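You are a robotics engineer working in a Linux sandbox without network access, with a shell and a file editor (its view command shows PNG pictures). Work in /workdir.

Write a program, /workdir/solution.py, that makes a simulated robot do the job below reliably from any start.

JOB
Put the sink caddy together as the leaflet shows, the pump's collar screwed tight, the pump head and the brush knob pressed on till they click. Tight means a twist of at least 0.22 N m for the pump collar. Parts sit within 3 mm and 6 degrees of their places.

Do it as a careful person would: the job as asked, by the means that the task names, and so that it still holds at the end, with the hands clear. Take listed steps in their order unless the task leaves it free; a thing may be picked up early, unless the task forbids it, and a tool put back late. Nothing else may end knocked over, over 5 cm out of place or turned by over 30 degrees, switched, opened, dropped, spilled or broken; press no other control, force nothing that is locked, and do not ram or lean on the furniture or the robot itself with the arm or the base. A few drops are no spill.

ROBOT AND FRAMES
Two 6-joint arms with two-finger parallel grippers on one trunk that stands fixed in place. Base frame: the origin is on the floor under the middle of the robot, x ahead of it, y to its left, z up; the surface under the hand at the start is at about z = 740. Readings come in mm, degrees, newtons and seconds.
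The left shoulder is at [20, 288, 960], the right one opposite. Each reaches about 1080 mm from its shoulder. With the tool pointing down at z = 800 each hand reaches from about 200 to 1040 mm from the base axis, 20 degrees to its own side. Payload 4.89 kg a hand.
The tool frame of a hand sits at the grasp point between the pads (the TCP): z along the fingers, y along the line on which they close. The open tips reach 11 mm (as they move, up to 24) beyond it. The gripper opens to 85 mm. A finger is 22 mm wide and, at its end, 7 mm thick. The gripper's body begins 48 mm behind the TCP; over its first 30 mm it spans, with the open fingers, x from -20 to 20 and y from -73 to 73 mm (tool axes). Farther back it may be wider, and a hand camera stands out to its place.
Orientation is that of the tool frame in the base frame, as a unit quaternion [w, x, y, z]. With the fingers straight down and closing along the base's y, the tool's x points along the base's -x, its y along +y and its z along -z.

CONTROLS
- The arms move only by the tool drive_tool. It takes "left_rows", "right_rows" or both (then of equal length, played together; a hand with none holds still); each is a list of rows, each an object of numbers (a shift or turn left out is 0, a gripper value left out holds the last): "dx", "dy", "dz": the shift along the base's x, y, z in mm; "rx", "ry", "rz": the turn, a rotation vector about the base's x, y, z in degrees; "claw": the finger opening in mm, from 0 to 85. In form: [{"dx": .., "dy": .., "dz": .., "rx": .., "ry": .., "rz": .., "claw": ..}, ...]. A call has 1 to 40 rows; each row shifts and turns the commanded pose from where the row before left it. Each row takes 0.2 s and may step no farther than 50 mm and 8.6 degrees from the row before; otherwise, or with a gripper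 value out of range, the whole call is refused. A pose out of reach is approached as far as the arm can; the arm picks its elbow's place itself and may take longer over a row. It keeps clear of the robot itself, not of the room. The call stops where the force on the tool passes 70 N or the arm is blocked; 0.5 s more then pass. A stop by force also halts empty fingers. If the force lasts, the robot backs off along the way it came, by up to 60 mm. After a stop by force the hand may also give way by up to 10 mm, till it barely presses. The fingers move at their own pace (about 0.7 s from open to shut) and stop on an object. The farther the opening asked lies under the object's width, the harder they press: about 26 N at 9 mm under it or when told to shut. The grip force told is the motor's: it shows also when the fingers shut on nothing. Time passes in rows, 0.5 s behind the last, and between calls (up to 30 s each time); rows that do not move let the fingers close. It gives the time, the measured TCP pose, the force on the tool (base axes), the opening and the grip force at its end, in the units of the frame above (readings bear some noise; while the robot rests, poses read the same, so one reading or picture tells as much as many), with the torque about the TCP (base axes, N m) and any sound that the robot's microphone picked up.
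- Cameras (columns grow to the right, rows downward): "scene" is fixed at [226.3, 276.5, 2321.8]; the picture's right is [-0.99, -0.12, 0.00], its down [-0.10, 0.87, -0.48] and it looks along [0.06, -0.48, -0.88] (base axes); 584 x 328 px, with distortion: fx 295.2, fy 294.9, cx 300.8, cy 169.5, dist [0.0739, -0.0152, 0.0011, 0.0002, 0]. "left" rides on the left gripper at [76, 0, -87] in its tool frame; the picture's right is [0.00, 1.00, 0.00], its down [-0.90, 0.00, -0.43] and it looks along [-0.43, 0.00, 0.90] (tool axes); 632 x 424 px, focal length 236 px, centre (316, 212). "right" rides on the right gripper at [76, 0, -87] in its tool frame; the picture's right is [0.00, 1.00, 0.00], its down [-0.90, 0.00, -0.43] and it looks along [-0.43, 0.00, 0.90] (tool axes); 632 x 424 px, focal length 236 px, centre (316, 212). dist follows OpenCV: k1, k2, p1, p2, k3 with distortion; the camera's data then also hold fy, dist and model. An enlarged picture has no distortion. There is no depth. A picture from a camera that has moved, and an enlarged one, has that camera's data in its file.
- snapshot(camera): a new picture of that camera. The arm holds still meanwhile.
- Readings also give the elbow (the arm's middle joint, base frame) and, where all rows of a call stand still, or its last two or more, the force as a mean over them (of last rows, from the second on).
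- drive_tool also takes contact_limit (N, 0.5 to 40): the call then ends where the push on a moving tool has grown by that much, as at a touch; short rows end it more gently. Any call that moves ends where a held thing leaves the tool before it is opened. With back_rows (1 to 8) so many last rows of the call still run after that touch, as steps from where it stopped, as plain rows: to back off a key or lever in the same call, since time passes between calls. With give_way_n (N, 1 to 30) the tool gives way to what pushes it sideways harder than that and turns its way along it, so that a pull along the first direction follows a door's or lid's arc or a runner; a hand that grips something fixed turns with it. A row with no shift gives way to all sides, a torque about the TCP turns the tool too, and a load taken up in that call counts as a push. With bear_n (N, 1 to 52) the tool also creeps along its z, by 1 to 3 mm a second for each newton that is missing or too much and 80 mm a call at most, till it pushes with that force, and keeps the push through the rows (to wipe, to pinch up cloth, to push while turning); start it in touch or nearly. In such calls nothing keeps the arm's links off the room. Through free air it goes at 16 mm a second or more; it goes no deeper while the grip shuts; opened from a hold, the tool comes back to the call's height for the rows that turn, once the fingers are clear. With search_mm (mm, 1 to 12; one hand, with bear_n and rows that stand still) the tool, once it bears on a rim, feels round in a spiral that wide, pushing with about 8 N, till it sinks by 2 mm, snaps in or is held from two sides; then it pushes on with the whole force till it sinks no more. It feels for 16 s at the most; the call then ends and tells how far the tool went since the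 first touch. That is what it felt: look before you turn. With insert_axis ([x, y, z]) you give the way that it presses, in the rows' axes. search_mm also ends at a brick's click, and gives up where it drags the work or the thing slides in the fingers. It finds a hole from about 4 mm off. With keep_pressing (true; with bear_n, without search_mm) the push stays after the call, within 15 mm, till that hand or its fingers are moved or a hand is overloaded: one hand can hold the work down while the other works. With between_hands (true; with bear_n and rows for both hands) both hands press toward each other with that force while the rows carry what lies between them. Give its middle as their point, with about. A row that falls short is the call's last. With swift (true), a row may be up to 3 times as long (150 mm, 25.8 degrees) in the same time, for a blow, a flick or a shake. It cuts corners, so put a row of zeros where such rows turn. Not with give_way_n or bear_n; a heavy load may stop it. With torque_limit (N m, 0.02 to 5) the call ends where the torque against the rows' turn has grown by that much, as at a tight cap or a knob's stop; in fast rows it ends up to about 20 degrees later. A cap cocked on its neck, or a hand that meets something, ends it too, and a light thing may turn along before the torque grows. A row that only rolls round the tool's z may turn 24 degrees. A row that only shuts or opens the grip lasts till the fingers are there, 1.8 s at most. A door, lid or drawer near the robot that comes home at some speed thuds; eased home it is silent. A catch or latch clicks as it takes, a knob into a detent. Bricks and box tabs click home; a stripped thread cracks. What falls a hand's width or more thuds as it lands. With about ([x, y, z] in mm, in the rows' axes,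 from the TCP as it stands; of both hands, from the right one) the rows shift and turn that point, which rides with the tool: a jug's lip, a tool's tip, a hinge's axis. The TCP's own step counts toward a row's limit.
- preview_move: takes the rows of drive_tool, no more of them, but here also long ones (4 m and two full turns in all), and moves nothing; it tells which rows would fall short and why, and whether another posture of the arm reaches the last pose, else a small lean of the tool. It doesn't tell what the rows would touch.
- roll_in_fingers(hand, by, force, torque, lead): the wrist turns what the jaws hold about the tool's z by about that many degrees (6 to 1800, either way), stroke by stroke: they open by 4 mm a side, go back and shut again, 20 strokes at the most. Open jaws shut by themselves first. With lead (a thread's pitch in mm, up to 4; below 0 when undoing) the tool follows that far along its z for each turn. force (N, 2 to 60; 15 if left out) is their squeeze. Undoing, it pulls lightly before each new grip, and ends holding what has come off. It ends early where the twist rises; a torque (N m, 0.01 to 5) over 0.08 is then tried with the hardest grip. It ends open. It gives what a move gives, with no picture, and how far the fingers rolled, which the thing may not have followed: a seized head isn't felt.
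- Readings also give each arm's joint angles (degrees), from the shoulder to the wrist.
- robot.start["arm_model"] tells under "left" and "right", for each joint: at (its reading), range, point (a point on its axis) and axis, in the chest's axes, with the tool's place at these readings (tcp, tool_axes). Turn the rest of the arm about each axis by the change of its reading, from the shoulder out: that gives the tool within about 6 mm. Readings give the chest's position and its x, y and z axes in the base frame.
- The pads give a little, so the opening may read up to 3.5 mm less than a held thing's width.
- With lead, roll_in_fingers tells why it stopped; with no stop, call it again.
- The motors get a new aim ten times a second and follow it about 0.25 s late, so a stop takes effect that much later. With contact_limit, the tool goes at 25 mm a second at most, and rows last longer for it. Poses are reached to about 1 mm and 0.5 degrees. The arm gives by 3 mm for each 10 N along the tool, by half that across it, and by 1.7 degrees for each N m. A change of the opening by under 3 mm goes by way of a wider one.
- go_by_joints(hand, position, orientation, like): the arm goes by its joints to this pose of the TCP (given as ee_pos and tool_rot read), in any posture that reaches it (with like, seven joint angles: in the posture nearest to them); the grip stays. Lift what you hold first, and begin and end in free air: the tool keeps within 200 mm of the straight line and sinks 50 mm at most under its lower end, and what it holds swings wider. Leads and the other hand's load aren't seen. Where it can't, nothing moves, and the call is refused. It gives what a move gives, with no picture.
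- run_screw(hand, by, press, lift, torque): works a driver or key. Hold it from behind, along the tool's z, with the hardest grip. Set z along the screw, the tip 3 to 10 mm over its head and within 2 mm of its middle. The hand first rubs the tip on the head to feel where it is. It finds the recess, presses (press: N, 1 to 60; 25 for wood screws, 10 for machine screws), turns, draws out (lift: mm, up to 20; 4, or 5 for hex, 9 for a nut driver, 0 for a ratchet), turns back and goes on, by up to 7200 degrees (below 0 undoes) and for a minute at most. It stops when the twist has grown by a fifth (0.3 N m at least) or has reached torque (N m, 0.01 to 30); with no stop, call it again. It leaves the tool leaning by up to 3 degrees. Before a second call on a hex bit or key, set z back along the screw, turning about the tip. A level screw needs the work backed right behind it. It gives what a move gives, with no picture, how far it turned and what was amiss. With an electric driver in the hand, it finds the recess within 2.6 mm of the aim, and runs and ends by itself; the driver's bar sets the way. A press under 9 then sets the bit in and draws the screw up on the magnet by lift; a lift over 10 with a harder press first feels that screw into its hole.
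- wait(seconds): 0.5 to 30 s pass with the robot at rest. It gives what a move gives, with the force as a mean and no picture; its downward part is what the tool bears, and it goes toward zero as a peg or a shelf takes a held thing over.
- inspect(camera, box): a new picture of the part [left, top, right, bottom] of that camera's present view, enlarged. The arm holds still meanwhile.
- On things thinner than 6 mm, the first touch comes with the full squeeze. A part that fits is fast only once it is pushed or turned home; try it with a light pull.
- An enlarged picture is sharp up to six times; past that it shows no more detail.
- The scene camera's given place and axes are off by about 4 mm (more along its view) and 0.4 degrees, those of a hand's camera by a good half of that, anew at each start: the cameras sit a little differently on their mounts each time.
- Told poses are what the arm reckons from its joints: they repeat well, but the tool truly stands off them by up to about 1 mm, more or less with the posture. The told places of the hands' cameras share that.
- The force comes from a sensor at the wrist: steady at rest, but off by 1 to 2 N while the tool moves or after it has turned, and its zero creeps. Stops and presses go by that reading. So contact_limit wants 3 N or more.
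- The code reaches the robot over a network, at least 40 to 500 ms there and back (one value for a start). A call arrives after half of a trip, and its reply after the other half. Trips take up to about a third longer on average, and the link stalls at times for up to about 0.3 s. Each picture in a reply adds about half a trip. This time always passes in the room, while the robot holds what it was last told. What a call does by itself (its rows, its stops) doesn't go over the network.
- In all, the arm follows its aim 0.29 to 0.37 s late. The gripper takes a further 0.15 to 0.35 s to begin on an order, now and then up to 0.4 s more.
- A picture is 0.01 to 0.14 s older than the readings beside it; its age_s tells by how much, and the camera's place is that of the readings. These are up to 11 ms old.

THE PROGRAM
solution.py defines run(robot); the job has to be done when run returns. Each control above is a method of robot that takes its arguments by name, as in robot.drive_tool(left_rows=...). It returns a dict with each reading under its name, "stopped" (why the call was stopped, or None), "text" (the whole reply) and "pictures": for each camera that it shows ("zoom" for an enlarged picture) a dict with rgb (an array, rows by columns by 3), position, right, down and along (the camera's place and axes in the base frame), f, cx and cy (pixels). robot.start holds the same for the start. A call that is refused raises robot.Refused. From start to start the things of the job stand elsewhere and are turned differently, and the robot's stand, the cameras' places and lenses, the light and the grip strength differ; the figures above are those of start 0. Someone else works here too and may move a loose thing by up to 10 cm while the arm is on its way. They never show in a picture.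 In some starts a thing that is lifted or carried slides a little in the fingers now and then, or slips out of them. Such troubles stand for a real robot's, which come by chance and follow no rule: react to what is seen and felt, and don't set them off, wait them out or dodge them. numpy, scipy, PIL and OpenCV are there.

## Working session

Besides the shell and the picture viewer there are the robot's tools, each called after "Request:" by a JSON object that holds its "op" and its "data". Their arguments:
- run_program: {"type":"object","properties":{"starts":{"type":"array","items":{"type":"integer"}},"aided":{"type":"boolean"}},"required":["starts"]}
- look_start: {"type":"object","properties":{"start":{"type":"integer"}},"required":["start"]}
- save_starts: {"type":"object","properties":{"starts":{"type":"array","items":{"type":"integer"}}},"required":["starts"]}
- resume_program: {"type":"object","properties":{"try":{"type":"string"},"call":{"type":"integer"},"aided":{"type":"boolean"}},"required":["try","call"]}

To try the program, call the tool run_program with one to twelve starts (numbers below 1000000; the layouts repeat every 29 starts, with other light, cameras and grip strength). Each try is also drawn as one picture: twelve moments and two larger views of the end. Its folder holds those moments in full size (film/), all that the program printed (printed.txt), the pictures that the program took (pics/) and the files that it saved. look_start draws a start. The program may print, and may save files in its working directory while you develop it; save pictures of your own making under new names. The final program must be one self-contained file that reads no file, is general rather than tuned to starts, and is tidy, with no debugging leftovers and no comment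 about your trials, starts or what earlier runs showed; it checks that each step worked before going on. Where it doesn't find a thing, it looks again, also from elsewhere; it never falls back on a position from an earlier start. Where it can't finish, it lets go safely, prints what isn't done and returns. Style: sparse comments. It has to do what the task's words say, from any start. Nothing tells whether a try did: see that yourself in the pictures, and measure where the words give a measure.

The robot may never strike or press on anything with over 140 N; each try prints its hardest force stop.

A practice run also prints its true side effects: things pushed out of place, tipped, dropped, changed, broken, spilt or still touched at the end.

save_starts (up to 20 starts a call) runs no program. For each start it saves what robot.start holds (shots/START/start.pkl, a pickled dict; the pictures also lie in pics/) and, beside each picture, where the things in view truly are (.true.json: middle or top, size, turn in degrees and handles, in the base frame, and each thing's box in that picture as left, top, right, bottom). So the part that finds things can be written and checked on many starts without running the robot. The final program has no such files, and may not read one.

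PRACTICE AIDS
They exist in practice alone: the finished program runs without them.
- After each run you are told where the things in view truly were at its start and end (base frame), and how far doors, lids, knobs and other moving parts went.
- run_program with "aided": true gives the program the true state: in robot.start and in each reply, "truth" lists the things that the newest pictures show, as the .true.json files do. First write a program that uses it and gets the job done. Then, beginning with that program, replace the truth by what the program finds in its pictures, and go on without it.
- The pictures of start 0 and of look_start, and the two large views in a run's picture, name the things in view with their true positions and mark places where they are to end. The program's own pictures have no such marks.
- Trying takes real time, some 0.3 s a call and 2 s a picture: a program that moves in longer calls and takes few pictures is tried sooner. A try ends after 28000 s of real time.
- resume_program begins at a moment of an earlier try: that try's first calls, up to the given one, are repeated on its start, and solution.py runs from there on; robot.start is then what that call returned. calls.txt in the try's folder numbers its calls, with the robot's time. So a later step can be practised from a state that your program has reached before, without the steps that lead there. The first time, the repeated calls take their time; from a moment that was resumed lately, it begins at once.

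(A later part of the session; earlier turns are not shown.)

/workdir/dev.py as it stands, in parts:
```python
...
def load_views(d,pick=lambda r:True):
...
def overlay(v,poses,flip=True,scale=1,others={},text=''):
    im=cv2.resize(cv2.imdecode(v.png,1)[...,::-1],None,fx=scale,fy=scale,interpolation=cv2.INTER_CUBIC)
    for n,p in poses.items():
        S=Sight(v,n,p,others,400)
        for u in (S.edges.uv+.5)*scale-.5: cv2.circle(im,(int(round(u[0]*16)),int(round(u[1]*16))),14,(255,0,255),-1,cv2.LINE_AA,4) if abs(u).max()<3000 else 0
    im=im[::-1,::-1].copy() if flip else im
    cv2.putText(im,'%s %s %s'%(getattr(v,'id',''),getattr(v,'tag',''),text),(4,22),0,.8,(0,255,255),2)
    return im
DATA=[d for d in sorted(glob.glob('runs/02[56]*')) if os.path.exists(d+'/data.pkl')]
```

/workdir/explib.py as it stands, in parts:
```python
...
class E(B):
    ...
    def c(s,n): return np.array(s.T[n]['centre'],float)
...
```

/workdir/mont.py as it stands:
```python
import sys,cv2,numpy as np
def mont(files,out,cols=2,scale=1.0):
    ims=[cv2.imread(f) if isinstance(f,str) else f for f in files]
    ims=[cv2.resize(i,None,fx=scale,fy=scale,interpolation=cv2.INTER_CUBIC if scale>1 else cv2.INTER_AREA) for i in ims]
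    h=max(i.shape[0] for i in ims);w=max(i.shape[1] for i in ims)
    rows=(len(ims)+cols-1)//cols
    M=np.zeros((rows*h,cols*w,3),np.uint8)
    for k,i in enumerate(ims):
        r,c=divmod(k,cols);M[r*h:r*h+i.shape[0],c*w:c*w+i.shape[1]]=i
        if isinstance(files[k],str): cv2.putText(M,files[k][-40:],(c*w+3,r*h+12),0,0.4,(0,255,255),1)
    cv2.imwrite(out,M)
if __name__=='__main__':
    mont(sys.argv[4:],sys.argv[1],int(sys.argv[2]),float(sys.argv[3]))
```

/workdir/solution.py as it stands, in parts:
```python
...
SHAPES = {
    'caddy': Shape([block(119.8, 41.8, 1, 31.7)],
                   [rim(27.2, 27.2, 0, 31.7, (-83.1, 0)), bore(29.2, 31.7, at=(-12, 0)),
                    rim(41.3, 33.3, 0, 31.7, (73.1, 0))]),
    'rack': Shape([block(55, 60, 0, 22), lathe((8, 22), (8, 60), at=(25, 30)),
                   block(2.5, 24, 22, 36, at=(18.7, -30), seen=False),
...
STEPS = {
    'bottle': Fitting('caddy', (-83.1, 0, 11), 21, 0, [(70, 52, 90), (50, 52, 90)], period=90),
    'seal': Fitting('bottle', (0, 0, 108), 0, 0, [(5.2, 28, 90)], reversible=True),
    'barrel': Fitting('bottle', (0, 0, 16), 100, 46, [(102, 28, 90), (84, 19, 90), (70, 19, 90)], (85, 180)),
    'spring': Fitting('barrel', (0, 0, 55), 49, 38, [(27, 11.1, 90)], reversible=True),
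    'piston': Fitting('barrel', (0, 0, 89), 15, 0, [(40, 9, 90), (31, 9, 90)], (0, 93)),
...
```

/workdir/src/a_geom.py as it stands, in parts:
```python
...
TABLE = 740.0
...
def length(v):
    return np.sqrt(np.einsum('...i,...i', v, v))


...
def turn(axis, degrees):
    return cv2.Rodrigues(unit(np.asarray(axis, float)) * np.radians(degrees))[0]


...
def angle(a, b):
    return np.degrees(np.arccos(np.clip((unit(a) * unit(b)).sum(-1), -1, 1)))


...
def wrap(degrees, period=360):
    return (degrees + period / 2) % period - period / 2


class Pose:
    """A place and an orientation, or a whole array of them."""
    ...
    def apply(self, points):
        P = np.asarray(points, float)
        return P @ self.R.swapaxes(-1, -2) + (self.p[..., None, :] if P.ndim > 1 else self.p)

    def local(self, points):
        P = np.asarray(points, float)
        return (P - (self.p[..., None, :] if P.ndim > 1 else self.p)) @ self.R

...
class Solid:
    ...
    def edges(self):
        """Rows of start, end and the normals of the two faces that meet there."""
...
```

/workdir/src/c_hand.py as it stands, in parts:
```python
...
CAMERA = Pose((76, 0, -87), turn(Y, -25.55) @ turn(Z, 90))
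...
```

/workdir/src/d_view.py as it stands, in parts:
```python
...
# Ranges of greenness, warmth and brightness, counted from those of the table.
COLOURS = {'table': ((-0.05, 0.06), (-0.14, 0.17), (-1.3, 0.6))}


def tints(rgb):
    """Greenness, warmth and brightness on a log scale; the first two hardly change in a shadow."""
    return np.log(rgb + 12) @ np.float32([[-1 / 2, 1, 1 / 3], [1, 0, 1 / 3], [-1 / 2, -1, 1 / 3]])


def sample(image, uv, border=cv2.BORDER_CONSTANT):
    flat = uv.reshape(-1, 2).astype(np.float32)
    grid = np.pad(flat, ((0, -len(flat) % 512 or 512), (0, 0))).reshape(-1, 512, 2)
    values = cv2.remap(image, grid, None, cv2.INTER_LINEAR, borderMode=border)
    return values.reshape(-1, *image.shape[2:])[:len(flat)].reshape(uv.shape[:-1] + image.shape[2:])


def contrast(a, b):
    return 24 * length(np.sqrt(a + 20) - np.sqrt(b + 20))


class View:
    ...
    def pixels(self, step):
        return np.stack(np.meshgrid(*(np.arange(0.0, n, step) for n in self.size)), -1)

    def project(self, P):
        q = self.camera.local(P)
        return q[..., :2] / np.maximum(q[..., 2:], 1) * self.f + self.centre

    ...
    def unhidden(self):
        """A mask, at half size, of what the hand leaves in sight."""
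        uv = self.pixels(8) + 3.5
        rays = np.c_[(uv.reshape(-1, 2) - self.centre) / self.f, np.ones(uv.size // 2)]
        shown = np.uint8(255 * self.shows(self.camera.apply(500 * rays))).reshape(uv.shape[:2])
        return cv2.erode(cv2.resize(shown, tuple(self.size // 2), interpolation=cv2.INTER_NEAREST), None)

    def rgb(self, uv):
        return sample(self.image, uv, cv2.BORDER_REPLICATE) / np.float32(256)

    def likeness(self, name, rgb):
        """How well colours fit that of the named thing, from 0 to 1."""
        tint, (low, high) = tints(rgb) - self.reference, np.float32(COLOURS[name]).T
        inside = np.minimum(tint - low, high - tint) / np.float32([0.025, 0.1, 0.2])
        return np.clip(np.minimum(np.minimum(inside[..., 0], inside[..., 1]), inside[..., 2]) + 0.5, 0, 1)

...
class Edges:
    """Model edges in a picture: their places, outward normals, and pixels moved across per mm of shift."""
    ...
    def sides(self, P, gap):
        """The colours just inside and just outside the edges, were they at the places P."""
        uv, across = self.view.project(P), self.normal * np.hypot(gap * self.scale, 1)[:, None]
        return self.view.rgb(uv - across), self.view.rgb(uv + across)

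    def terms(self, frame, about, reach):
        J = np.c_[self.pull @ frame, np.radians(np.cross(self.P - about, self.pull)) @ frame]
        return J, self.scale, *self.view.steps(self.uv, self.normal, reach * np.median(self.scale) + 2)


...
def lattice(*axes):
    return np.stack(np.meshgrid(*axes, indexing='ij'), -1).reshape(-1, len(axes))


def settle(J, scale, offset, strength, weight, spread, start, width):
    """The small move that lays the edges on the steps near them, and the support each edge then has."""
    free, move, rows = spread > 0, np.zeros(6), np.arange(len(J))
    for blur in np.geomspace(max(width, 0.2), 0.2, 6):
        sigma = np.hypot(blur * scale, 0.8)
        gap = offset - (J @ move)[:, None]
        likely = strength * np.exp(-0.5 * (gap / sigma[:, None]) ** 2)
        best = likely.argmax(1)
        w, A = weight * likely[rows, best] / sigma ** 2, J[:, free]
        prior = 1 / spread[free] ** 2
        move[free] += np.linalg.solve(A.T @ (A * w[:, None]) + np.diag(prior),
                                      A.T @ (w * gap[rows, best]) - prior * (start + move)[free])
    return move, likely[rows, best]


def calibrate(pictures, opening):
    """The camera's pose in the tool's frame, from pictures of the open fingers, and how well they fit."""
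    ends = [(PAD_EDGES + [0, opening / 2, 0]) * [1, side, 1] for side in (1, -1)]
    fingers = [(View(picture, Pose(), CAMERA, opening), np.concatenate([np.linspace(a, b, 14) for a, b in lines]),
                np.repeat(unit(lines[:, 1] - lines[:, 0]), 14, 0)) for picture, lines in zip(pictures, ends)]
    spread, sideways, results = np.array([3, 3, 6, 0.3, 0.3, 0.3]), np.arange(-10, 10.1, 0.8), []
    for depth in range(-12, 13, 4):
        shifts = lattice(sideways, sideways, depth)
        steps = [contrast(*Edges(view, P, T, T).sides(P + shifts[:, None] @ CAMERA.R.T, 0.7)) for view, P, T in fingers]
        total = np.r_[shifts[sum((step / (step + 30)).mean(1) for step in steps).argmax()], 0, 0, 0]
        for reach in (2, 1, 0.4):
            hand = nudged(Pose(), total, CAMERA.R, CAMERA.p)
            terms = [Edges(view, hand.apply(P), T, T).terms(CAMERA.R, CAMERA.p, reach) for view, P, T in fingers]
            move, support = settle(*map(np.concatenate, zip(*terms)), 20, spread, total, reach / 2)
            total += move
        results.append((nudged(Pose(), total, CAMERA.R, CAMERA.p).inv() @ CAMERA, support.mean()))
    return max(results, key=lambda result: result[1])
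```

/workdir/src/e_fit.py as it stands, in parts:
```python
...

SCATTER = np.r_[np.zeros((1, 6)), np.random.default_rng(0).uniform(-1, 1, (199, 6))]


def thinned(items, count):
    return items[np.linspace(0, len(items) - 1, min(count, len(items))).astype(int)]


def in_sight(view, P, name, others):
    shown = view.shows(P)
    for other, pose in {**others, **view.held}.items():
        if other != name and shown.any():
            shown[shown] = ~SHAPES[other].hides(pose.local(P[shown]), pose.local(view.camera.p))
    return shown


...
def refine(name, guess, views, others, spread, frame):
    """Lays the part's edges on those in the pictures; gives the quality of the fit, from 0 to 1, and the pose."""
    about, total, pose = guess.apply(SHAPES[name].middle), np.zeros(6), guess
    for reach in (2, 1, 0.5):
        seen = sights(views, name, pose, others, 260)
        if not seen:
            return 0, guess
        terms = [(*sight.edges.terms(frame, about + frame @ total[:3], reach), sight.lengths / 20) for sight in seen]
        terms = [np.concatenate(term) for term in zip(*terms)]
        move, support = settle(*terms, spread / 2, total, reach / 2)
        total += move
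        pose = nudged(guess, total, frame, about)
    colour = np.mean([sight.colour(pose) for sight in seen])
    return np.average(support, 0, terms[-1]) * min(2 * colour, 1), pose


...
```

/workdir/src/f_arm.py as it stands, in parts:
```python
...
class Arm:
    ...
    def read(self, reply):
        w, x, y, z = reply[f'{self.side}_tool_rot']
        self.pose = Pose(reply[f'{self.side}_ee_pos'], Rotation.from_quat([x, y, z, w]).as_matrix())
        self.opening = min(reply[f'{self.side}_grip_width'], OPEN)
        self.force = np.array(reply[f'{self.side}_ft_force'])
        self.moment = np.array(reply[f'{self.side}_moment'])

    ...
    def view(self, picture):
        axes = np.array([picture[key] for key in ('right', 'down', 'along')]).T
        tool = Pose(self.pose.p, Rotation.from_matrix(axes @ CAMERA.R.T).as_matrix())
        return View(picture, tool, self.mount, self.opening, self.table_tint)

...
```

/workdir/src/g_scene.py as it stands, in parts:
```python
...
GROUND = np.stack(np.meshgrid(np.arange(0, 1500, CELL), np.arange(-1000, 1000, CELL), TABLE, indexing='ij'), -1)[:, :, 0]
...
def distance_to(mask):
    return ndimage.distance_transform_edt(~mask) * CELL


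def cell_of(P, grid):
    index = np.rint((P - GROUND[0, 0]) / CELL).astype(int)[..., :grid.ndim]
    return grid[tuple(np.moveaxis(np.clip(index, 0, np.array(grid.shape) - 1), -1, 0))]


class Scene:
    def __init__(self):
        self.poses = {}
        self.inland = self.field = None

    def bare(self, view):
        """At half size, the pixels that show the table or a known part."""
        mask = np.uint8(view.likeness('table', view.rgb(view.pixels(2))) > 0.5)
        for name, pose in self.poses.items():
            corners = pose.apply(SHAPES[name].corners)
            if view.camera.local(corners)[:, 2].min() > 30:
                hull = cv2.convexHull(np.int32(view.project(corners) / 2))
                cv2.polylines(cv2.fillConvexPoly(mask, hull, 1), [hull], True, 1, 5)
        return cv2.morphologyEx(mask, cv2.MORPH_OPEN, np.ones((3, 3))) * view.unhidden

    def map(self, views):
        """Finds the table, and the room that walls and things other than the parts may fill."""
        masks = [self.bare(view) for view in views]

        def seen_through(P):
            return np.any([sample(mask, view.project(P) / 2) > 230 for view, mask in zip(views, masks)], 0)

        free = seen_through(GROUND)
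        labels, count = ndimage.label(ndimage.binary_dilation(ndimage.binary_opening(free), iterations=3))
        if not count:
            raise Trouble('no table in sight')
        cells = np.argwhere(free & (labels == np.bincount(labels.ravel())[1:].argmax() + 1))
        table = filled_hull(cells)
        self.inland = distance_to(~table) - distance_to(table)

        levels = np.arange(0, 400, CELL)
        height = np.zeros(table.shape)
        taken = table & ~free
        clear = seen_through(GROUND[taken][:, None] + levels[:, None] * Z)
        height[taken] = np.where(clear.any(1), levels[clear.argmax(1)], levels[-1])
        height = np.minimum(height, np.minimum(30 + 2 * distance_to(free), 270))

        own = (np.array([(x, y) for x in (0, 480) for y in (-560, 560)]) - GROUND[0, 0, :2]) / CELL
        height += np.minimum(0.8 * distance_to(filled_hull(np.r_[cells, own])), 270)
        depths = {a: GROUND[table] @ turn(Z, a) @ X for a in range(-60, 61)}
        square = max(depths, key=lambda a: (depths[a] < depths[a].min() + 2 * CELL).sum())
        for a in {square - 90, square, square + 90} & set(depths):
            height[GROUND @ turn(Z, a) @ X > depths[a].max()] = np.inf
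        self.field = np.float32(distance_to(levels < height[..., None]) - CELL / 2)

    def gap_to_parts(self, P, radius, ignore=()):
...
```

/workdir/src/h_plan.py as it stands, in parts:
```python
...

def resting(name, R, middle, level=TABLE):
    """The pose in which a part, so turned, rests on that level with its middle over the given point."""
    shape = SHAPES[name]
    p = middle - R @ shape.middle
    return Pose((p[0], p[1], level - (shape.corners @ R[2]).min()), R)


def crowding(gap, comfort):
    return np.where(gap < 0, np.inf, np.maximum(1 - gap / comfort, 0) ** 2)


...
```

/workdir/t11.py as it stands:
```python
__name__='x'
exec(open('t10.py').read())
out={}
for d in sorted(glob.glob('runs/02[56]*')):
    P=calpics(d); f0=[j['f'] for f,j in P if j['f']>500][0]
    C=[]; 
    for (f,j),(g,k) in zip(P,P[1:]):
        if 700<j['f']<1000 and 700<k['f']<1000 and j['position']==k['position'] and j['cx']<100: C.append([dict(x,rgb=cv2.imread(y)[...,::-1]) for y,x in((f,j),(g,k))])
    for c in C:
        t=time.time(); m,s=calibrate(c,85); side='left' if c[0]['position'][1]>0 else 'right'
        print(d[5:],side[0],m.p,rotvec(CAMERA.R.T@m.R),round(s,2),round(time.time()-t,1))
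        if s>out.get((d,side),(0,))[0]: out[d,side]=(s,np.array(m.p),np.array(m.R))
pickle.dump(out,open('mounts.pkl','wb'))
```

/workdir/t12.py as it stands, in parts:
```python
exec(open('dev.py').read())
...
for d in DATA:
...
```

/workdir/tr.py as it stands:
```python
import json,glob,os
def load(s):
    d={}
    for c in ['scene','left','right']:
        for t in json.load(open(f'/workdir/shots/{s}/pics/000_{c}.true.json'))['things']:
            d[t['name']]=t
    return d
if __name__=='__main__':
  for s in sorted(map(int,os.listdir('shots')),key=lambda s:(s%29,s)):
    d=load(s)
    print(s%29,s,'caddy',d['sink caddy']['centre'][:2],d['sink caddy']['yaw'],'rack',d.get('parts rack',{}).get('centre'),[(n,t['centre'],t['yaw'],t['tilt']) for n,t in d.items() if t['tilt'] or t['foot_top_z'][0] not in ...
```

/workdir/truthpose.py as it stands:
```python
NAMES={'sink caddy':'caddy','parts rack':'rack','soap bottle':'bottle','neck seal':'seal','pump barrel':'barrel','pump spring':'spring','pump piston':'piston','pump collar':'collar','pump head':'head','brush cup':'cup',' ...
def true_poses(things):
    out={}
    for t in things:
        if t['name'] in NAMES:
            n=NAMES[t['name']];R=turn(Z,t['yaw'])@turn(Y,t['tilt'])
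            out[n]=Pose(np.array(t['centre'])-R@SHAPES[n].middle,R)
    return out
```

View /workdir/view/a.png

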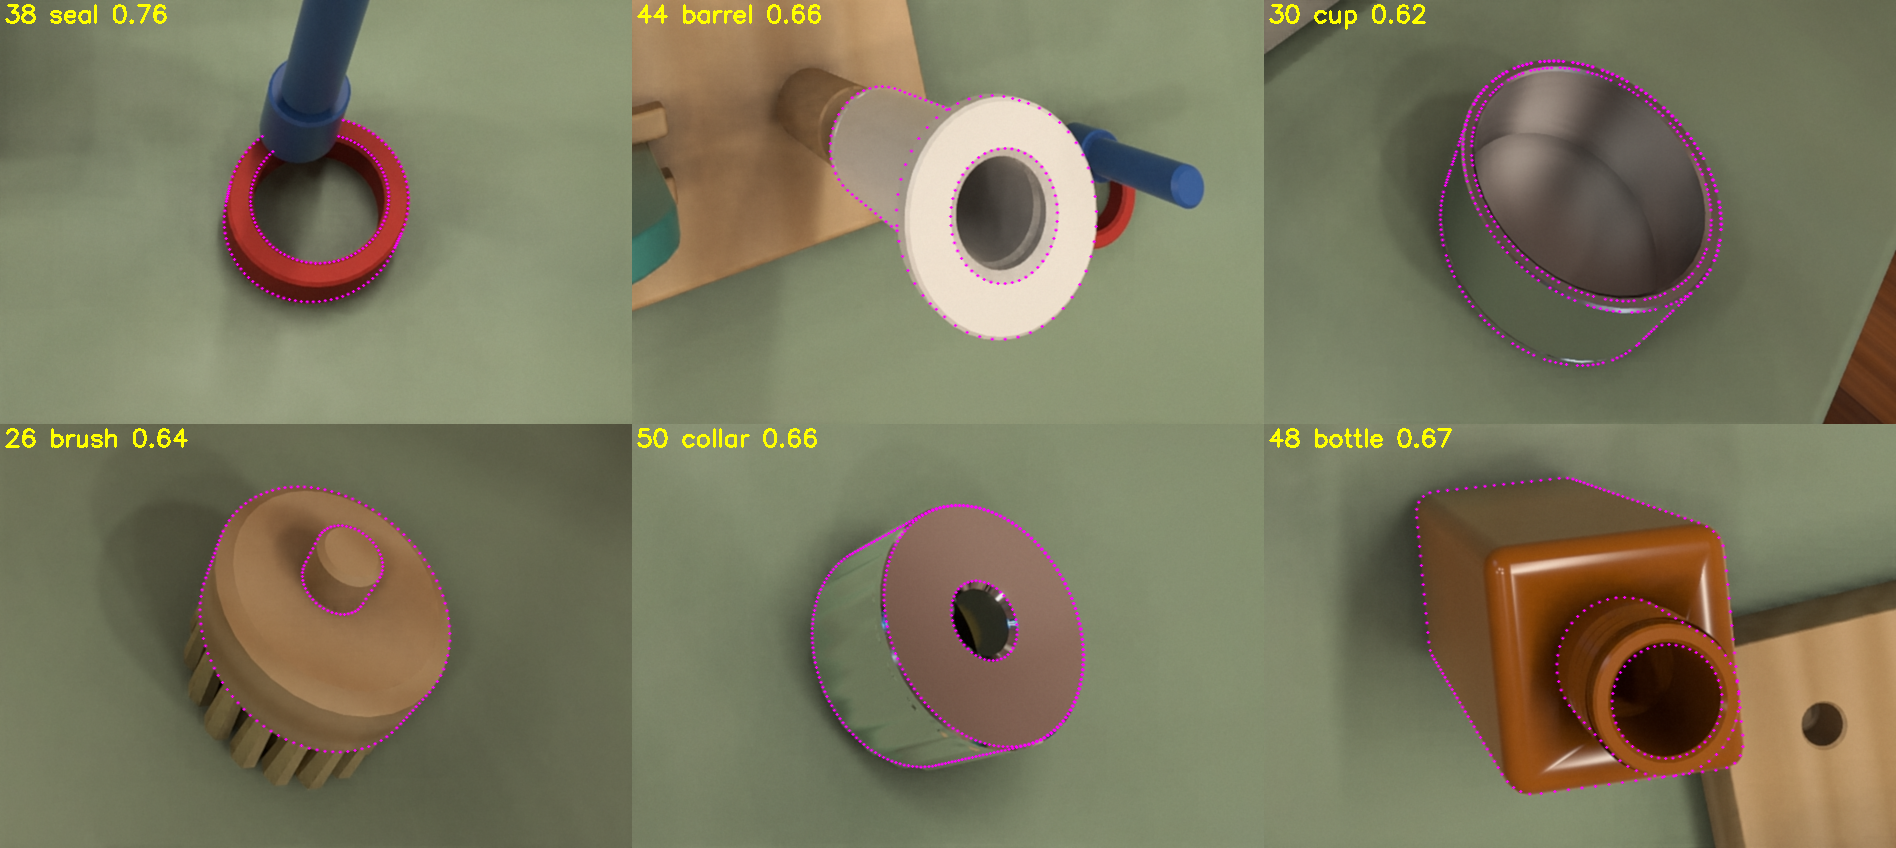

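```bash
cd /workdir && python - <<'E'
s=open('src/d_view.py').read()
a=s.index("def settle("); b=s.index("def calibrate(")
s=s[:a]+'''def settle(J, scale, offset, strength, weight, spread, start, reach):
    """The small move that best lays the edges on the steps near them, and the support they then have."""
    free = spread > 0
    A, prior = J[:, free], 1 / spread[free] ** 2

    def match(moves, blur):
        sigma = np.hypot(blur * scale, 0.8)
        gap = offset - (moves @ J.T)[..., None]
        likely = strength * np.exp(-0.5 * (gap / sigma[:, None]) ** 2)
        best = likely.argmax(2)[..., None]
        return *(np.take_along_axis(values, best, 2)[..., 0] for values in (weight[:, None] * likely, gap)), sigma

    moves = SCATTER * np.minimum(2 * spread, reach * scale.mean() / (abs(J).max(0) + 1e-9))
    moves = moves[[0, *np.argsort(-match(moves, reach / 5)[0].sum(1))[:7]]]
    for blur in np.geomspace(max(reach / 3.5, 0.2), 0.2, 6):
        support, gap, sigma = match(moves, blur)
        weighted = A.T * (support / sigma ** 2)[:, None]
        push = weighted @ gap[..., None] - (prior * (start + moves)[:, free])[..., None]
        moves[:, free] += np.linalg.solve(weighted @ A + np.diag(prior), push)[..., 0]
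    support = support.sum(1) / weight.sum()
    best = (support - 0.004 * (start + moves)[:, free] ** 2 @ prior).argmax()
    return moves[best], support[best]


'''+s[b:]
s=s.replace("settle(*map(np.concatenate, zip(*terms)), 20, spread, total, reach / 2)","settle(*map(np.concatenate, zip(*terms)), spread, total, reach)")
s=s.replace("Edges(view, hand.apply(P), T, T).terms(CAMERA.R, CAMERA.p, reach)","Edges(view, hand.apply(P), T, T).terms(CAMERA.R, CAMERA.p, reach, 20)")
s=s.replace("@ CAMERA, support.mean()))","@ CAMERA, support))")
s=s.replace("""    def terms(self, frame, about, reach):
        J = np.c_[self.pull @ frame, np.radians(np.cross(self.P - about, self.pull)) @ frame]
        return J, self.scale, *self.view.steps(self.uv, self.normal, reach * np.median(self.scale) + 2)""",
"""    def terms(self, frame, about, reach, weight):
        J = np.c_[self.pull @ frame, np.radians(np.cross(self.P - about, self.pull)) @ frame]
        steps = self.view.steps(self.uv, self.normal, reach * np.median(self.scale) + 2)
        return J, self.scale, *steps, weight * np.ones(len(J))""")
s=s.replace("\n\ndef tints(","SCATTER = np.r_[np.zeros((1, 6)), np.random.default_rng(0).uniform(-1, 1, (199, 6))]\n\n\ndef tints(")
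open('src/d_view.py','w').write(s)
s=open('src/e_fit.py').read()
s=s.replace("SCATTER = np.r_[np.zeros((1, 6)), np.random.default_rng(0).uniform(-1, 1, (199, 6))]\n\n\n","")
s=s.replace("""    for reach in (2, 1, 0.5):""","""    for reach in (2.8, 1.4):""")
s=s.replace("""        terms = [(*sight.edges.terms(frame, about + frame @ total[:3], reach), sight.lengths / 20) for sight in seen]
        terms = [np.concatenate(term) for term in zip(*terms)]
        move, support = settle(*terms, spread / 2, total, reach / 2)""","""        terms = [sight.edges.terms(frame, about + frame @ total[:3], reach, sight.lengths / 20) for sight in seen]
        move, support = settle(*map(np.concatenate, zip(*terms)), spread / 2, total, reach)""")
s=s.replace("np.average(support, 0, terms[-1]) * min","support * min")
open('src/e_fit.py','w').write(s)
E
export OMP_NUM_THREADS=1; time python t12.py | cut -c1-110; python t11.py | awk '{print $(NF-1)}' | tr '\n' ' '
cat > t14.py <<'E'
exec(open('dev.py').read())
REF=pickle.load(open('ref.pkl','rb'))
C={n:[] for n in SHAPES}; refs=[]
for d in DATA:
    P={k:Pose(*v) for k,v in REF[d].items()}
    for v in load_views(d,lambda r:r['tag']!=''):
        refs.append(v.reference)
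        for n,p in P.items():
            if v.tag not in('survey',n): continue
            sh=SHAPES[n]; K=sh.middle+(sh.skin-sh.middle)*(.85 if n!='seal' else .9)
            if n=='seal': K=K[length(K[:,:2])>11]
            K=p.apply(thinned(K,150)); s=in_sight(v,K,n,P)
            if s.mean()>.5: C[n].append(tints(v.rgb(v.project(K[s])))-v.reference)
print(np.percentile(refs,[0,5,50,95,100],0).T)
for n in C:
    A=np.concatenate(C[n]); M=np.array([np.median(c,0) for c in C[n]])
    print(n,len(M),*np.percentile(A,[5,15,50,85,95],0).T,'| med',*np.percentile(M,[1,99],0).T)
E
echo; python t14.py
```

```text
caddy [0.83 0.85 0.87 0.87 0.85 0.84 0.92 0.94 0.88] err [-0.3  -0.22 -0.54] [0.8  0.87 0.38]
rack [0.66 0.71 0.77 0.7  0.71 0.68 0.73 0.67 0.72] err [-0.22  0.13  0.07] [0.51 0.41 0.28]
bottle [0.72 0.78 0.77 0.74 0.67 0.78 0.79 0.75 0.7 ] err [-0.02 -0.09 -0.03] [0.53 0.55 0.31]
seal [0.77 0.68 0.73 0.64 0.76 0.61 0.72 0.7  0.66] err [-0.06 -0.17  0.06] [0.43 0.6  0.57]
barrel [0.64 0.58 0.83 0.59 0.64 0.68 0.79 0.57 0.72] err [-0.13 -0.04  0.04] [0.57 0.38 0.6 ]
spring [0.73 0.45 0.67 0.74 0.64 0.72 0.68 0.59 0.67] err [-0.24 -0.24 -0.42] [0.79 0.71 1.22]
piston [0.82 0.83 0.85 0.82 0.84 0.83 0.84 0.8  0.7 ] err [-0.06 -0.04 -0.24] [0.5  0.47 0.66]
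collar [0.59 0.66 0.67 0.71 0.65 0.63 0.67 0.63 0.64] err [-0.23 -0.29  0.42] [0.73 0.41 0.37]
head [0.72 0.74 0.76 0.83 0.76 0.58 0.78 0.72 0.72] err [-0.3  -0.13  0.09] [0.83 0.47 0.77]
cup [0.65 0.6  0.58 0.68 0.6  0.66 0.68 0.74 0.59] err [ 0.05 -0.44 -0.1 ] [0.76 0.56 0.25]
brush [0.64 0.73 0.71 0.69 0.63 0.7  0.69 0.67 0.62] err [-0.17 -0.54  0.34] [0.55 0.79 0.38]
knob [0.74 0.78 0.73 0.77 0.78 0.76 0.84 0.8  0.69] err [-0.23 -0.1   0.04] [0.41 0.64 0.4 ]
grid [0.68 0.78 0.78 0.79 0.76 0.72 0.78 0.77 0.71] err [-0.46 -0.43 -0.36] [0.73 0.62 0.27]
fin [0.8  0.81 0.82 0.79 0.63 0.82 0.81 0.74 0.78] err [-0.23 -0.3   0.08] [0.48 0.34 0.37]
0.85 0.93 0.91 0.92 0.94 0.97 0.94 0.92 0.95 0.98 0.93 0.92 0.95 0.92 0.94 0.91 0.96 0.98 0.98 0.97 0.93 0.97 0.87 
[[0.09 0.1  0.12 0.14 0.15]
 [0.01 0.03 0.14 0.22 0.24]
 [4.48 4.71 4.96 5.21 5.35]]
caddy 95 [-0.12 -0.12 -0.11 -0.1  -0.08] [-0.03  0.01  0.04  0.07  0.11] [-0.34 -0.16  0.23  0.46  0.52] | med [-0.12 -0.1 ] [-0.02  0.06] [-0.06  0.5 ]
rack 71 [-0.09 -0.08 -0.07 -0.06 -0.04] [0.22 0.31 0.38 0.46 0.55] [-0.65 -0.43  0.01  0.17  0.24] | med [-0.09 -0.05] [0.24 0.42] [-0.27  0.24]
bottle 75 [-0.15 -0.07 -0.02  0.09  0.19] [0.46 0.66 1.02 1.45 1.7 ] [-1.57 -1.11 -0.78 -0.5  -0.32] | med [-0.08  0.03] [0.82 1.2 ] [-1.03 -0.53]
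seal 94 [-0.57 -0.54 -0.49 -0.35 -0.2 ] [0.35 0.67 0.92 1.05 1.14] [-1.35 -1.1  -0.48 -0.32 -0.17] | med [-0.56 -0.33] [0.65 1.04] [-0.88 -0.21]
barrel 57 [-0.13 -0.12 -0.11 -0.09 -0.06] [-0.14 -0.04  0.02  0.1   0.15] [-0.55 -0.22  0.13  0.43  0.51] | med [-0.13 -0.07] [-0.13  0.11] [-0.41  0.48]
spring 83 [-0.13 -0.12 -0.08 -0.03 -0.01] [-0.1  -0.06 -0.01  0.04  0.08] [-0.65 -0.5  -0.22  0.06  0.23] | med [-0.12 -0.02] [-0.06  0.04] [-0.52  0.05]
piston 95 [-0.17 -0.15 -0.11 -0.07 -0.05] [-0.93 -0.87 -0.72 -0.43 -0.22] [-0.94 -0.84 -0.62 -0.26 -0.09] | med [-0.17 -0.07] [-0.9  -0.54] [-0.85 -0.26]
collar 87 [-0.19 -0.18 -0.12  0.02  0.03] [-0.09 -0.    0.08  0.2   0.23] [-0.76 -0.57 -0.24 -0.03  0.27] | med [-0.18  0.02] [-0.12  0.21] [-0.66  0.37]
head 82 [-0.15 -0.14 -0.11 -0.01  0.01] [-0.07 -0.05 -0.02  0.    0.02] [-1.37 -1.2  -0.85 -0.5  -0.22] | med [-0.14 -0.03] [-0.06  0.  ] [-1.17 -0.05]
cup 80 [-0.16 -0.15 -0.13  0.01  0.02] [-0.1  -0.05 -0.01  0.04  0.09] [-0.91 -0.67 -0.33  0.12  0.51] | med [-0.15  0.  ] [-0.08  0.02] [-0.61  0.46]
brush 66 [-0.09 -0.09 -0.07 -0.05 -0.01] [0.32 0.34 0.39 0.45 0.5 ] [-0.69 -0.43 -0.07  0.13  0.19] | med [-0.09 -0.05] [0.33 0.45] [-0.49  0.14]
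knob 76 [-0.16 -0.16 -0.13 -0.1  -0.08] [0.26 0.32 0.41 0.47 0.49] [-1.19 -1.07 -0.77 -0.51 -0.39] | med [-0.15 -0.1 ] [0.39 0.45] [-1.09 -0.55]
grid 76 [-0.14 -0.13 -0.12 -0.1  -0.09] [-0.19 -0.16 -0.11 -0.07 -0.04] [-1.57 -1.25 -0.91 -0.53 -0.37] | med [-0.13 -0.11] [-0.18 -0.06] [-1.19 -0.61]
fin 76 [-0.02  0.02  0.12  0.18  0.19] [-0.52 -0.43 -0.26  0.02  0.14] [-0.87 -0.79 -0.55 -0.21 -0.07] | med [0.01 0.19] [-0.44  0.11] [-0.87 -0.07]
real	0m13.351s
user	0m13.320s
sys	0m0.315s
```

```bash
cd /workdir && python - <<'E'
s=open('src/d_view.py').read()
s=s.replace("COLOURS = {'table': ((-0.05, 0.06), (-0.14, 0.17), (-1.3, 0.6))}\n","""COLOURS = {
    'table': ((-0.05, 0.06), (-0.14, 0.17), (-1.3, 0.6)),
    'caddy': ((-0.15, -0.07), (-0.08, 0.17), (-0.7, 1)),
    'rack': ((-0.12, -0.02), (0.2, 0.6), (-0.8, 0.5)),
    'bottle': ((-0.2, 0.25), (0.62, 2.2), (-2, 0)),
    'seal': ((-0.8, -0.27), (0.5, 1.4), (-1.7, 0.2)),
    'barrel': ((-0.15, -0.06), (-0.15, 0.18), (-0.65, 1)),
    'spring': ((-0.16, -0.035), (-0.15, 0.14), (-0.9, 0.7)),
    'piston': ((-0.24, 0), (-1.3, -0.35), (-1.3, 0.3)),
    'collar': ((-0.24, -0.07), (-0.15, 0.29), (-0.95, 0.9)),
    'head': ((-0.18, -0.01), (-0.12, 0.08), (-1.8, -0.25)),
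    'cup': ((-0.19, -0.06), (-0.15, 0.14), (-1.1, 0.9)),
    'brush': ((-0.12, -0.02), (0.24, 0.58), (-0.9, 0.5)),
    'knob': ((-0.2, -0.07), (0.26, 0.56), (-1.5, -0.3)),
    'grid': ((-0.17, -0.07), (-0.26, 0.01), (-1.9, -0.3)),
    'fin': ((0.035, 0.26), (-0.7, 0.1), (-1.3, 0.1)),
}
""")
open('src/d_view.py','w').write(s)
s=open('src/h_plan.py').read()
a=s.index("def resting("); b=s.index("def crowding(")
rest=s[a:b]; s=s[:a]+s[b:]
open('src/h_plan.py','w').write(s)
open('src/g_scene2.py','w').write('''

'''+rest+'''def best_views(views, name, pose, others):
    """Up to four views that show a place well, and from different sides."""
    P, chosen = pose.apply(thinned(SHAPES[name].skin, 12)), []
    value = {view: in_sight(view, P, name, others).mean() / length(view.camera.p - pose.p) for view in views}
    while len(chosen) < 4 and max(value.values()) > 1 / 1500:
        chosen.append(max(value, key=value.get))
        for view in views:
            value[view] *= min(angle(view.camera.p - pose.p, chosen[-1].camera.p - pose.p) / 30, 1)
    return chosen


def colour_evidence(view, name, others):
    """At half size: where a picture has the part's colour, and where it shows neither the hand nor another part."""
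    rgb, valid = view.rgb(view.pixels(2)), view.unhidden.copy()
    for other, pose in others.items():
        inside = view.cover(pose.apply(SHAPES[other].corners)) > 0
        if inside.any():
            valid[inside] = valid[inside] * (1 - view.likeness(other, rgb[inside]))
    return cv2.merge([np.uint8(view.likeness(name, rgb) * valid), valid])


def sightings(scene, name, views):
    """Fits of a part to the spots that have its colour, in rounds from the usual ways to rest to the odd ones."""
    shape, step = SHAPES[name], STEPS.get(name)
    others = {other: pose for other, pose in scene.poses.items() if other != name}
    evidence = [colour_evidence(view, name, others) for view in views]
    table = GROUND[scene.inland > 0]
    axes = [np.arange(table[:, k].min(), table[:, k].max(), 4) for k in (0, 1)]
    for rise, tilt in product((0, 22, 10, 34), step.rests if step else [0]):
        extent = np.ptp(shape.corners @ turn(Y, tilt).T, axis=0)
        P = lattice(*axes, TABLE + rise + 0.7 * extent[2]).reshape(len(axes[0]), -1, 3)
        sums = sum(np.float32(sample(image, view.project(P) / 2)) for view, image in zip(views, evidence))
        value = sums[..., 0] / (sums[..., 1] + 200)
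        value -= ndimage.grey_opening(value, int(extent[:2].min() / 2.6) + 4)
        value = ndimage.gaussian_filter(value, np.sqrt(extent[0] * extent[1]) / 14) * (cell_of(P, scene.inland) > 0)
        if rise:
            value *= scene.gap_to_parts(P * [1, 1, 0] + (TABLE + rise - 6) * Z, 0, [name]) < min(shape.radius, 25)
        peaks = (value == ndimage.maximum_filter(value, 5)) & (value > 0.08)
        period = 360 if tilt % 180 or not step else step.period
        reach, loose = 3 + shape.radius / 4, 1.0 * (rise > 0)
        spread = reach, reach, 0.5 + 6 * loose, 0, (2 + 16 * loose) * (tilt % 180 > 0), 17 * (period > 0)
        found = []
        for spot in P[peaks][np.argsort(-value[peaks])[:5]]:
            guesses = [resting(name, turn(Z, yaw) @ turn(Y, tilt), spot, TABLE + rise)
                       for yaw in range(0, period or 1, 30)]
            found.append(fit(name, guesses, best_views(views, name, guesses[0], others), others, spread))
            if found[-1][0] > 0.75:
                break
        yield found
''')
s=open('src/d_view.py').read()
s=s.replace("    def rgb(self, uv):",'''    def cover(self, P):
        """A mask, at half size, of the hull of the points P."""
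        mask = np.zeros_like(self.unhidden)
        if self.camera.local(P)[:, 2].min() > 30:
            cv2.fillConvexPoly(mask, cv2.convexHull(np.int32(self.project(P) / 2 + 0.5)), 1)
        return cv2.dilate(mask, np.ones((5, 5)))

    def rgb(self, uv):''')
open('src/d_view.py','w').write(s)
s=open('src/g_scene.py').read()
a=s.index("            corners = pose.apply(SHAPES[name].corners)\n            if view.camera"); b=s.index("        return cv2.morphologyEx")
s=s[:a]+"            mask |= view.cover(pose.apply(SHAPES[name].corners))\n"+s[b:]
open('src/g_scene.py','w').write(s)
E
cat > t15.py <<'E'
exec(open('dev.py').read())
REF=pickle.load(open('ref.pkl','rb'))
for d in DATA[int(sys.argv[1])::2]:
    V=load_views(d,lambda r:r['tag']=='survey'); P={k:Pose(*v) for k,v in REF[d].items()}
    sc=Scene(); sc.map(V); o=[]; t=time.time()
    for n in 'caddy rack fin bottle brush knob grid head seal piston barrel cup collar spring'.split():
        if n not in('fin','barrel') or angle(P[n].axis,Z)>5:
          good=bad=0; m=SHAPES[n].middle
          for k,F in enumerate(sightings(sc,n,V)):
            for j,(q,p) in enumerate(F):
                per=STEPS[n].period if n in STEPS else 360
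                ok=length(p.apply(m)-P[n].apply(m))<3.5 and (angle(p.axis,P[n].axis)<8 or n=='spring' and angle(p.axis,-P[n].axis)<8) and (not per or abs(wrap(p.yaw-P[n].yaw,per))<6)
                if ok and q>good: good=q; at=(k,j)
                if not ok: bad=max(bad,q)
            if good: break
          o.append('%s %d/%d%s'%(n[:4],good*100,bad*100,'!!' if not good else '' if at==(0,0) else '@%d.%d'%at))
        sc.poses[n]=P[n]
    print(d[9:],'%.0fs'%(time.time()-t),' '.join(o),flush=True)
E
export OMP_NUM_THREADS=1 OPENBLAS_NUM_THREADS=1; python t15.py 0 & python t15.py 1; wait
```

```text
start93 9s cadd 85/0 rack 0/31!! bott 61/20 brus 60/14 knob 66/6 grid 76/0 head 65/43 seal 68/0 pist 63/5 cup 53/23@0.1 coll 52/30@0.4 spri 70/39@0.2
start96 14s cadd 83/0 rack 67/5 bott 73/23 brus 66/13 knob 77/0 grid 78/30@0.1 head 71/38 seal 68/24 pist 68/22 cup 54/26@0.3 coll 56/30@0.3 spri 0/66!!
start100 29s cadd 76/35@0.1 rack 67/9 bott 63/21 brus 59/22 knob 68/19 grid 73/36@0.1 head 65/40 seal 62/22 pist 69/25 barr 0/44!! cup 47/29@0.1 coll 0/80!! spri 64/28@0.3
start103 31s cadd 77/26@0.1 rack 51/6 bott 63/19 brus 61/22 knob 79/0 grid 76/0 head 66/35 seal 53/23 pist 74/28 cup 0/48!! coll 0/43!! spri 66/33@0.2
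start108 12s cadd 82/0 rack 68/6 bott 68/24 brus 55/22 knob 63/20 grid 71/42 head 70/16 seal 45/24 pist 69/49@2.0 cup 46/25@0.2 coll 55/29 spri 66/30@0.1
start89 14s cadd 71/33 rack 56/9 bott 70/18 brus 53/70 knob 63/25 grid 79/0 head 62/22 seal 69/21 pist 71/26 barr 69/48@2.0 cup 57/25 coll 59/30@0.1 spri 53/33@0.2
start109 19s cadd 64/23 rack 47/11 bott 64/36 brus 50/15 knob 50/13 grid 50/10 head 46/35 seal 61/37@0.3 pist 51/32@0.1 cup 42/24 coll 39/20@0.2 spri 0/87!!
start98 13s cadd 69/28 rack 62/11 bott 57/22 brus 55/21 knob 54/18 grid 74/30@0.1 head 61/40 seal 50/19 pist 60/29@1.0 cup 54/26@0.2 coll 51/32@0.1 spri 55/35@0.3
start99 17s cadd 71/20 rack 58/16 bott 49/16 brus 44/15 knob 48/22 grid 61/6 head 52/20 seal 65/34@0.2 pist 70/24@0.1 barr 52/45@2.0 cup 38/20 coll 34/23@0.1 spri 47/36
```

```bash
cd /workdir && cat > t16.py <<'E'
exec(open('dev.py').read())
REF=pickle.load(open('ref.pkl','rb'))
ims=[]
for a in sys.argv[1:]:
    s,n=a.split(':'); d=[x for x in DATA if x.endswith('t'+s)][0]
    V=load_views(d,lambda r:r['tag']=='survey'); P={k:Pose(*v) for k,v in REF[d].items()}
    sc=Scene(); sc.map(V)
    for k in 'caddy rack fin bottle brush knob grid head seal piston barrel cup collar spring'.split():
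        if k==n: break
        sc.poses[k]=P[k]
    g=sightings(sc,n,V); F=next(g); L=g.gi_frame.f_locals; val=L['value']; ax=L['axes']
    im=cv2.applyColorMap(np.uint8(np.clip(val*400,0,255)),cv2.COLORMAP_VIRIDIS); k=min(632/im.shape[1],424/im.shape[0]); im=cv2.resize(im,None,fx=k,fy=k)
    at=lambda c:(int((c[1]-ax[1][0])/4*k),int((c[0]-ax[0][0])/4*k))
    cv2.circle(im,at(P[n].apply(SHAPES[n].middle)),14,(0,0,255),1)
    for q,p in F: cv2.putText(im,'%d'%(q*100),at(p.apply(SHAPES[n].middle)),0,.5,(255,255,255))
    q,p=max(F+next(g),key=lambda e:e[0])
    ims+=[im,overlay(best_views(V,n,p,sc.poses)[0],{n:p},text='%s %.2f'%(a,q)),overlay(best_views(V,n,P[n],sc.poses)[0],{n:P[n]},text='true')]
mont(ims,'view/a.png',3,.62)
E
export OMP_NUM_THREADS=1; python t16.py 93:rack 100:barrel 103:cup 100:collar 109:spring
```

```text
(no output)
```

View /workdir/view/a.png

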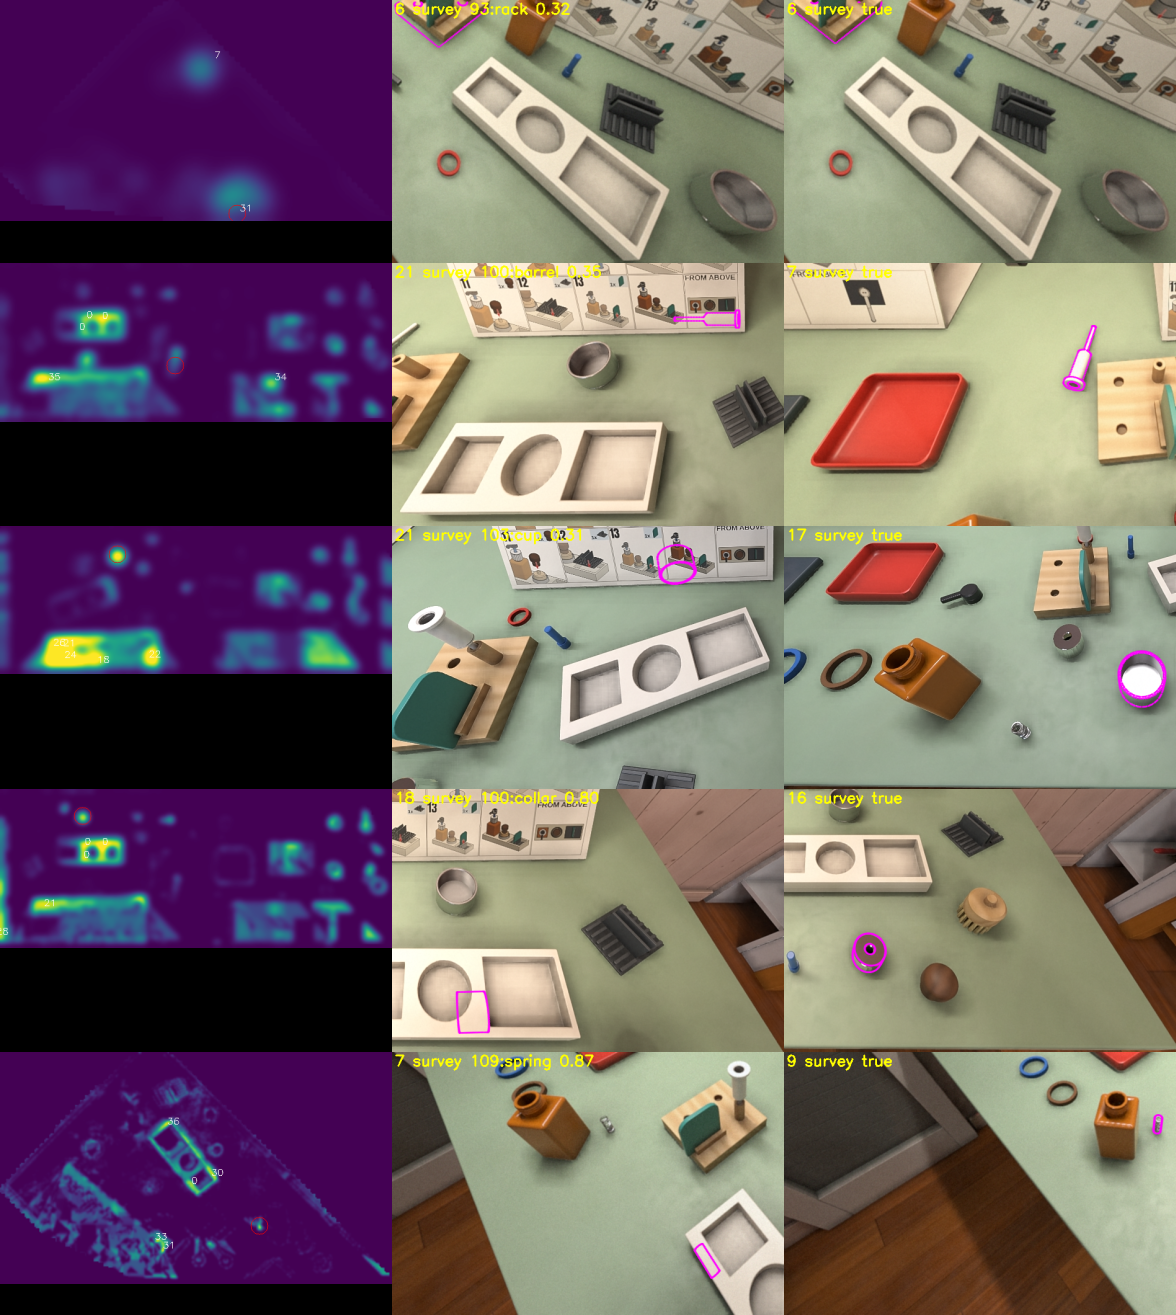

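```bash
cd /workdir && python - <<'E'
s=open('src/d_view.py').read()
s=s.replace("""        return J, self.scale, *steps, weight * np.ones(len(J))""","""        noise = np.hypot(0.8, self.scale * np.maximum(length(self.P - self.view.camera.p) - 220, 0) / 200)
        return J, self.scale, noise, *steps, weight * np.ones(len(J))""")
s=s.replace("def settle(J, scale, offset,","def settle(J, scale, noise, offset,").replace("sigma = np.hypot(blur * scale, 0.8)","sigma = np.hypot(blur * scale, noise)")
open('src/d_view.py','w').write(s)
s=open('src/g_scene.py').read()
s=s.replace("self.inland = self.field = None","self.inland = self.field = self.cluttered = None")
s=s.replace("""        self.inland = distance_to(~table) - distance_to(table)
""","""        self.inland = distance_to(~table) - distance_to(table)
        self.cluttered = (distance_to(distance_to(free) > 50) < 72) & ~free
""")
open('src/g_scene.py','w').write(s)
s=open('src/g_scene2.py').read()
s=s.replace("""        value = sums[..., 0] / (sums[..., 1] + 200)
        value -= ndimage.grey_opening(value, int(extent[:2].min() / 2.6) + 4)
""","""        value = sums[..., 0] / (sums[..., 1] + 200) * (scene.gap_to_parts(P, 2, [name]) > 0)
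        value -= ndimage.grey_opening(value, int(extent[:2].min() / 2.6) + 4)
        value *= np.where(cell_of(P, scene.cluttered) & (name != 'rack'), 0.2 if step else 0.6, 1)
""")
s=s.replace("""            found.append(fit(name, guesses, best_views(views, name, guesses[0], others), others, spread))
            if found[-1][0] > 0.75:
                break
""","""            quality, pose = fit(name, guesses, best_views(views, name, guesses[0], others), others, spread)
            if np.quantile(scene.gap_to_parts(pose.apply(shape.skin), 0, [name]), 0.15) > -2:
                found.append((quality, pose))
                if quality > 0.6:
                    break
""").replace("value > 0.08","value > 0.04").replace("[:5]]","[:7]]")
open('src/g_scene2.py','w').write(s)
s=open('t15.py').read()
s=s.replace("        sc.poses[n]=P[n]\n","        sc.poses[n]=P[n]\n        if n=='fin': sc.map(V)\n")
open('t15.py','w').write(s)
E
export OMP_NUM_THREADS=1 OPENBLAS_NUM_THREADS=1; python t15.py 0 & python t15.py 1; wait
```

```text
start93 8s cadd 92/0 rack 0/41!! bott 77/0 brus 70/0 knob 79/0 grid 85/0 head 83/0 seal 82/0 pist 85/0 cup 69/0 coll 66/0 spri 81/55@0.1
start96 13s cadd 93/0 rack 79/0 bott 82/0 brus 76/0 knob 87/0 grid 88/0 head 89/0 seal 85/0 pist 87/0 cup 66/0 coll 69/56@0.2 spri 0/77!!
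start103 6s cadd 91/0 rack 71/0 bott 79/0 brus 75/0 knob 89/0 grid 89/0 head 85/0 seal 74/0 pist 88/0 cup 72/0 coll 65/33@0.6 spri 81/55@0.1
start109 6s cadd 74/0 rack 64/0 bott 76/0 brus 64/0 knob 67/0 grid 72/0 head 67/0 seal 77/0 pist 70/54@0.1 cup 63/0 coll 53/39 spri 70/0
start100 20s cadd 90/0 rack 78/0 bott 81/0 brus 72/0 knob 83/0 grid 85/0 head 82/0 seal 79/0 pist 86/0 barr 0/63!! cup 64/0 coll 60/39@0.1 spri 78/48@0.2
start98 7s cadd 80/0 rack 74/0 bott 75/0 brus 72/0 knob 78/0 grid 84/0 head 79/0 seal 66/0 pist 77/41@1.0 cup 69/0 coll 67/0 spri 72/47@0.1
start108 7s cadd 92/0 rack 76/0 bott 79/0 brus 67/0 knob 82/0 grid 83/0 head 85/0 seal 55/0 pist 85/70@2.0 cup 66/0 coll 67/0 spri 77/50@0.2
start89 9s cadd 85/0 rack 71/0 bott 82/0 brus 71/0 knob 78/0 grid 88/0 head 82/0 seal 83/0 pist 84/0 barr 84/57@2.0 cup 72/0 coll 75/0 spri 70/48@0.1
start99 10s cadd 82/0 rack 70/0 bott 64/0 brus 57/26 knob 64/0 grid 76/0 head 74/0 seal 80/0 pist 84/43@0.1 barr 70/48@2.0 cup 58/39 coll 48/42 spri 69/0
```

```bash
cd /workdir && sed -i "s/        sc.poses\[k\]=P\[k\]/        sc.poses[k]=P[k]\n        if k=='fin': sc.map(V)/; s/F=next(g); L=/F=next(g); F=next(g) if angle(P[n].axis,Z)>5 and n!='barrel' else F; L=/" t16.py; export OMP_NUM_THREADS=1; python t16.py 96:spring 100:barrel 103:collar
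```

```text
(no output)
```

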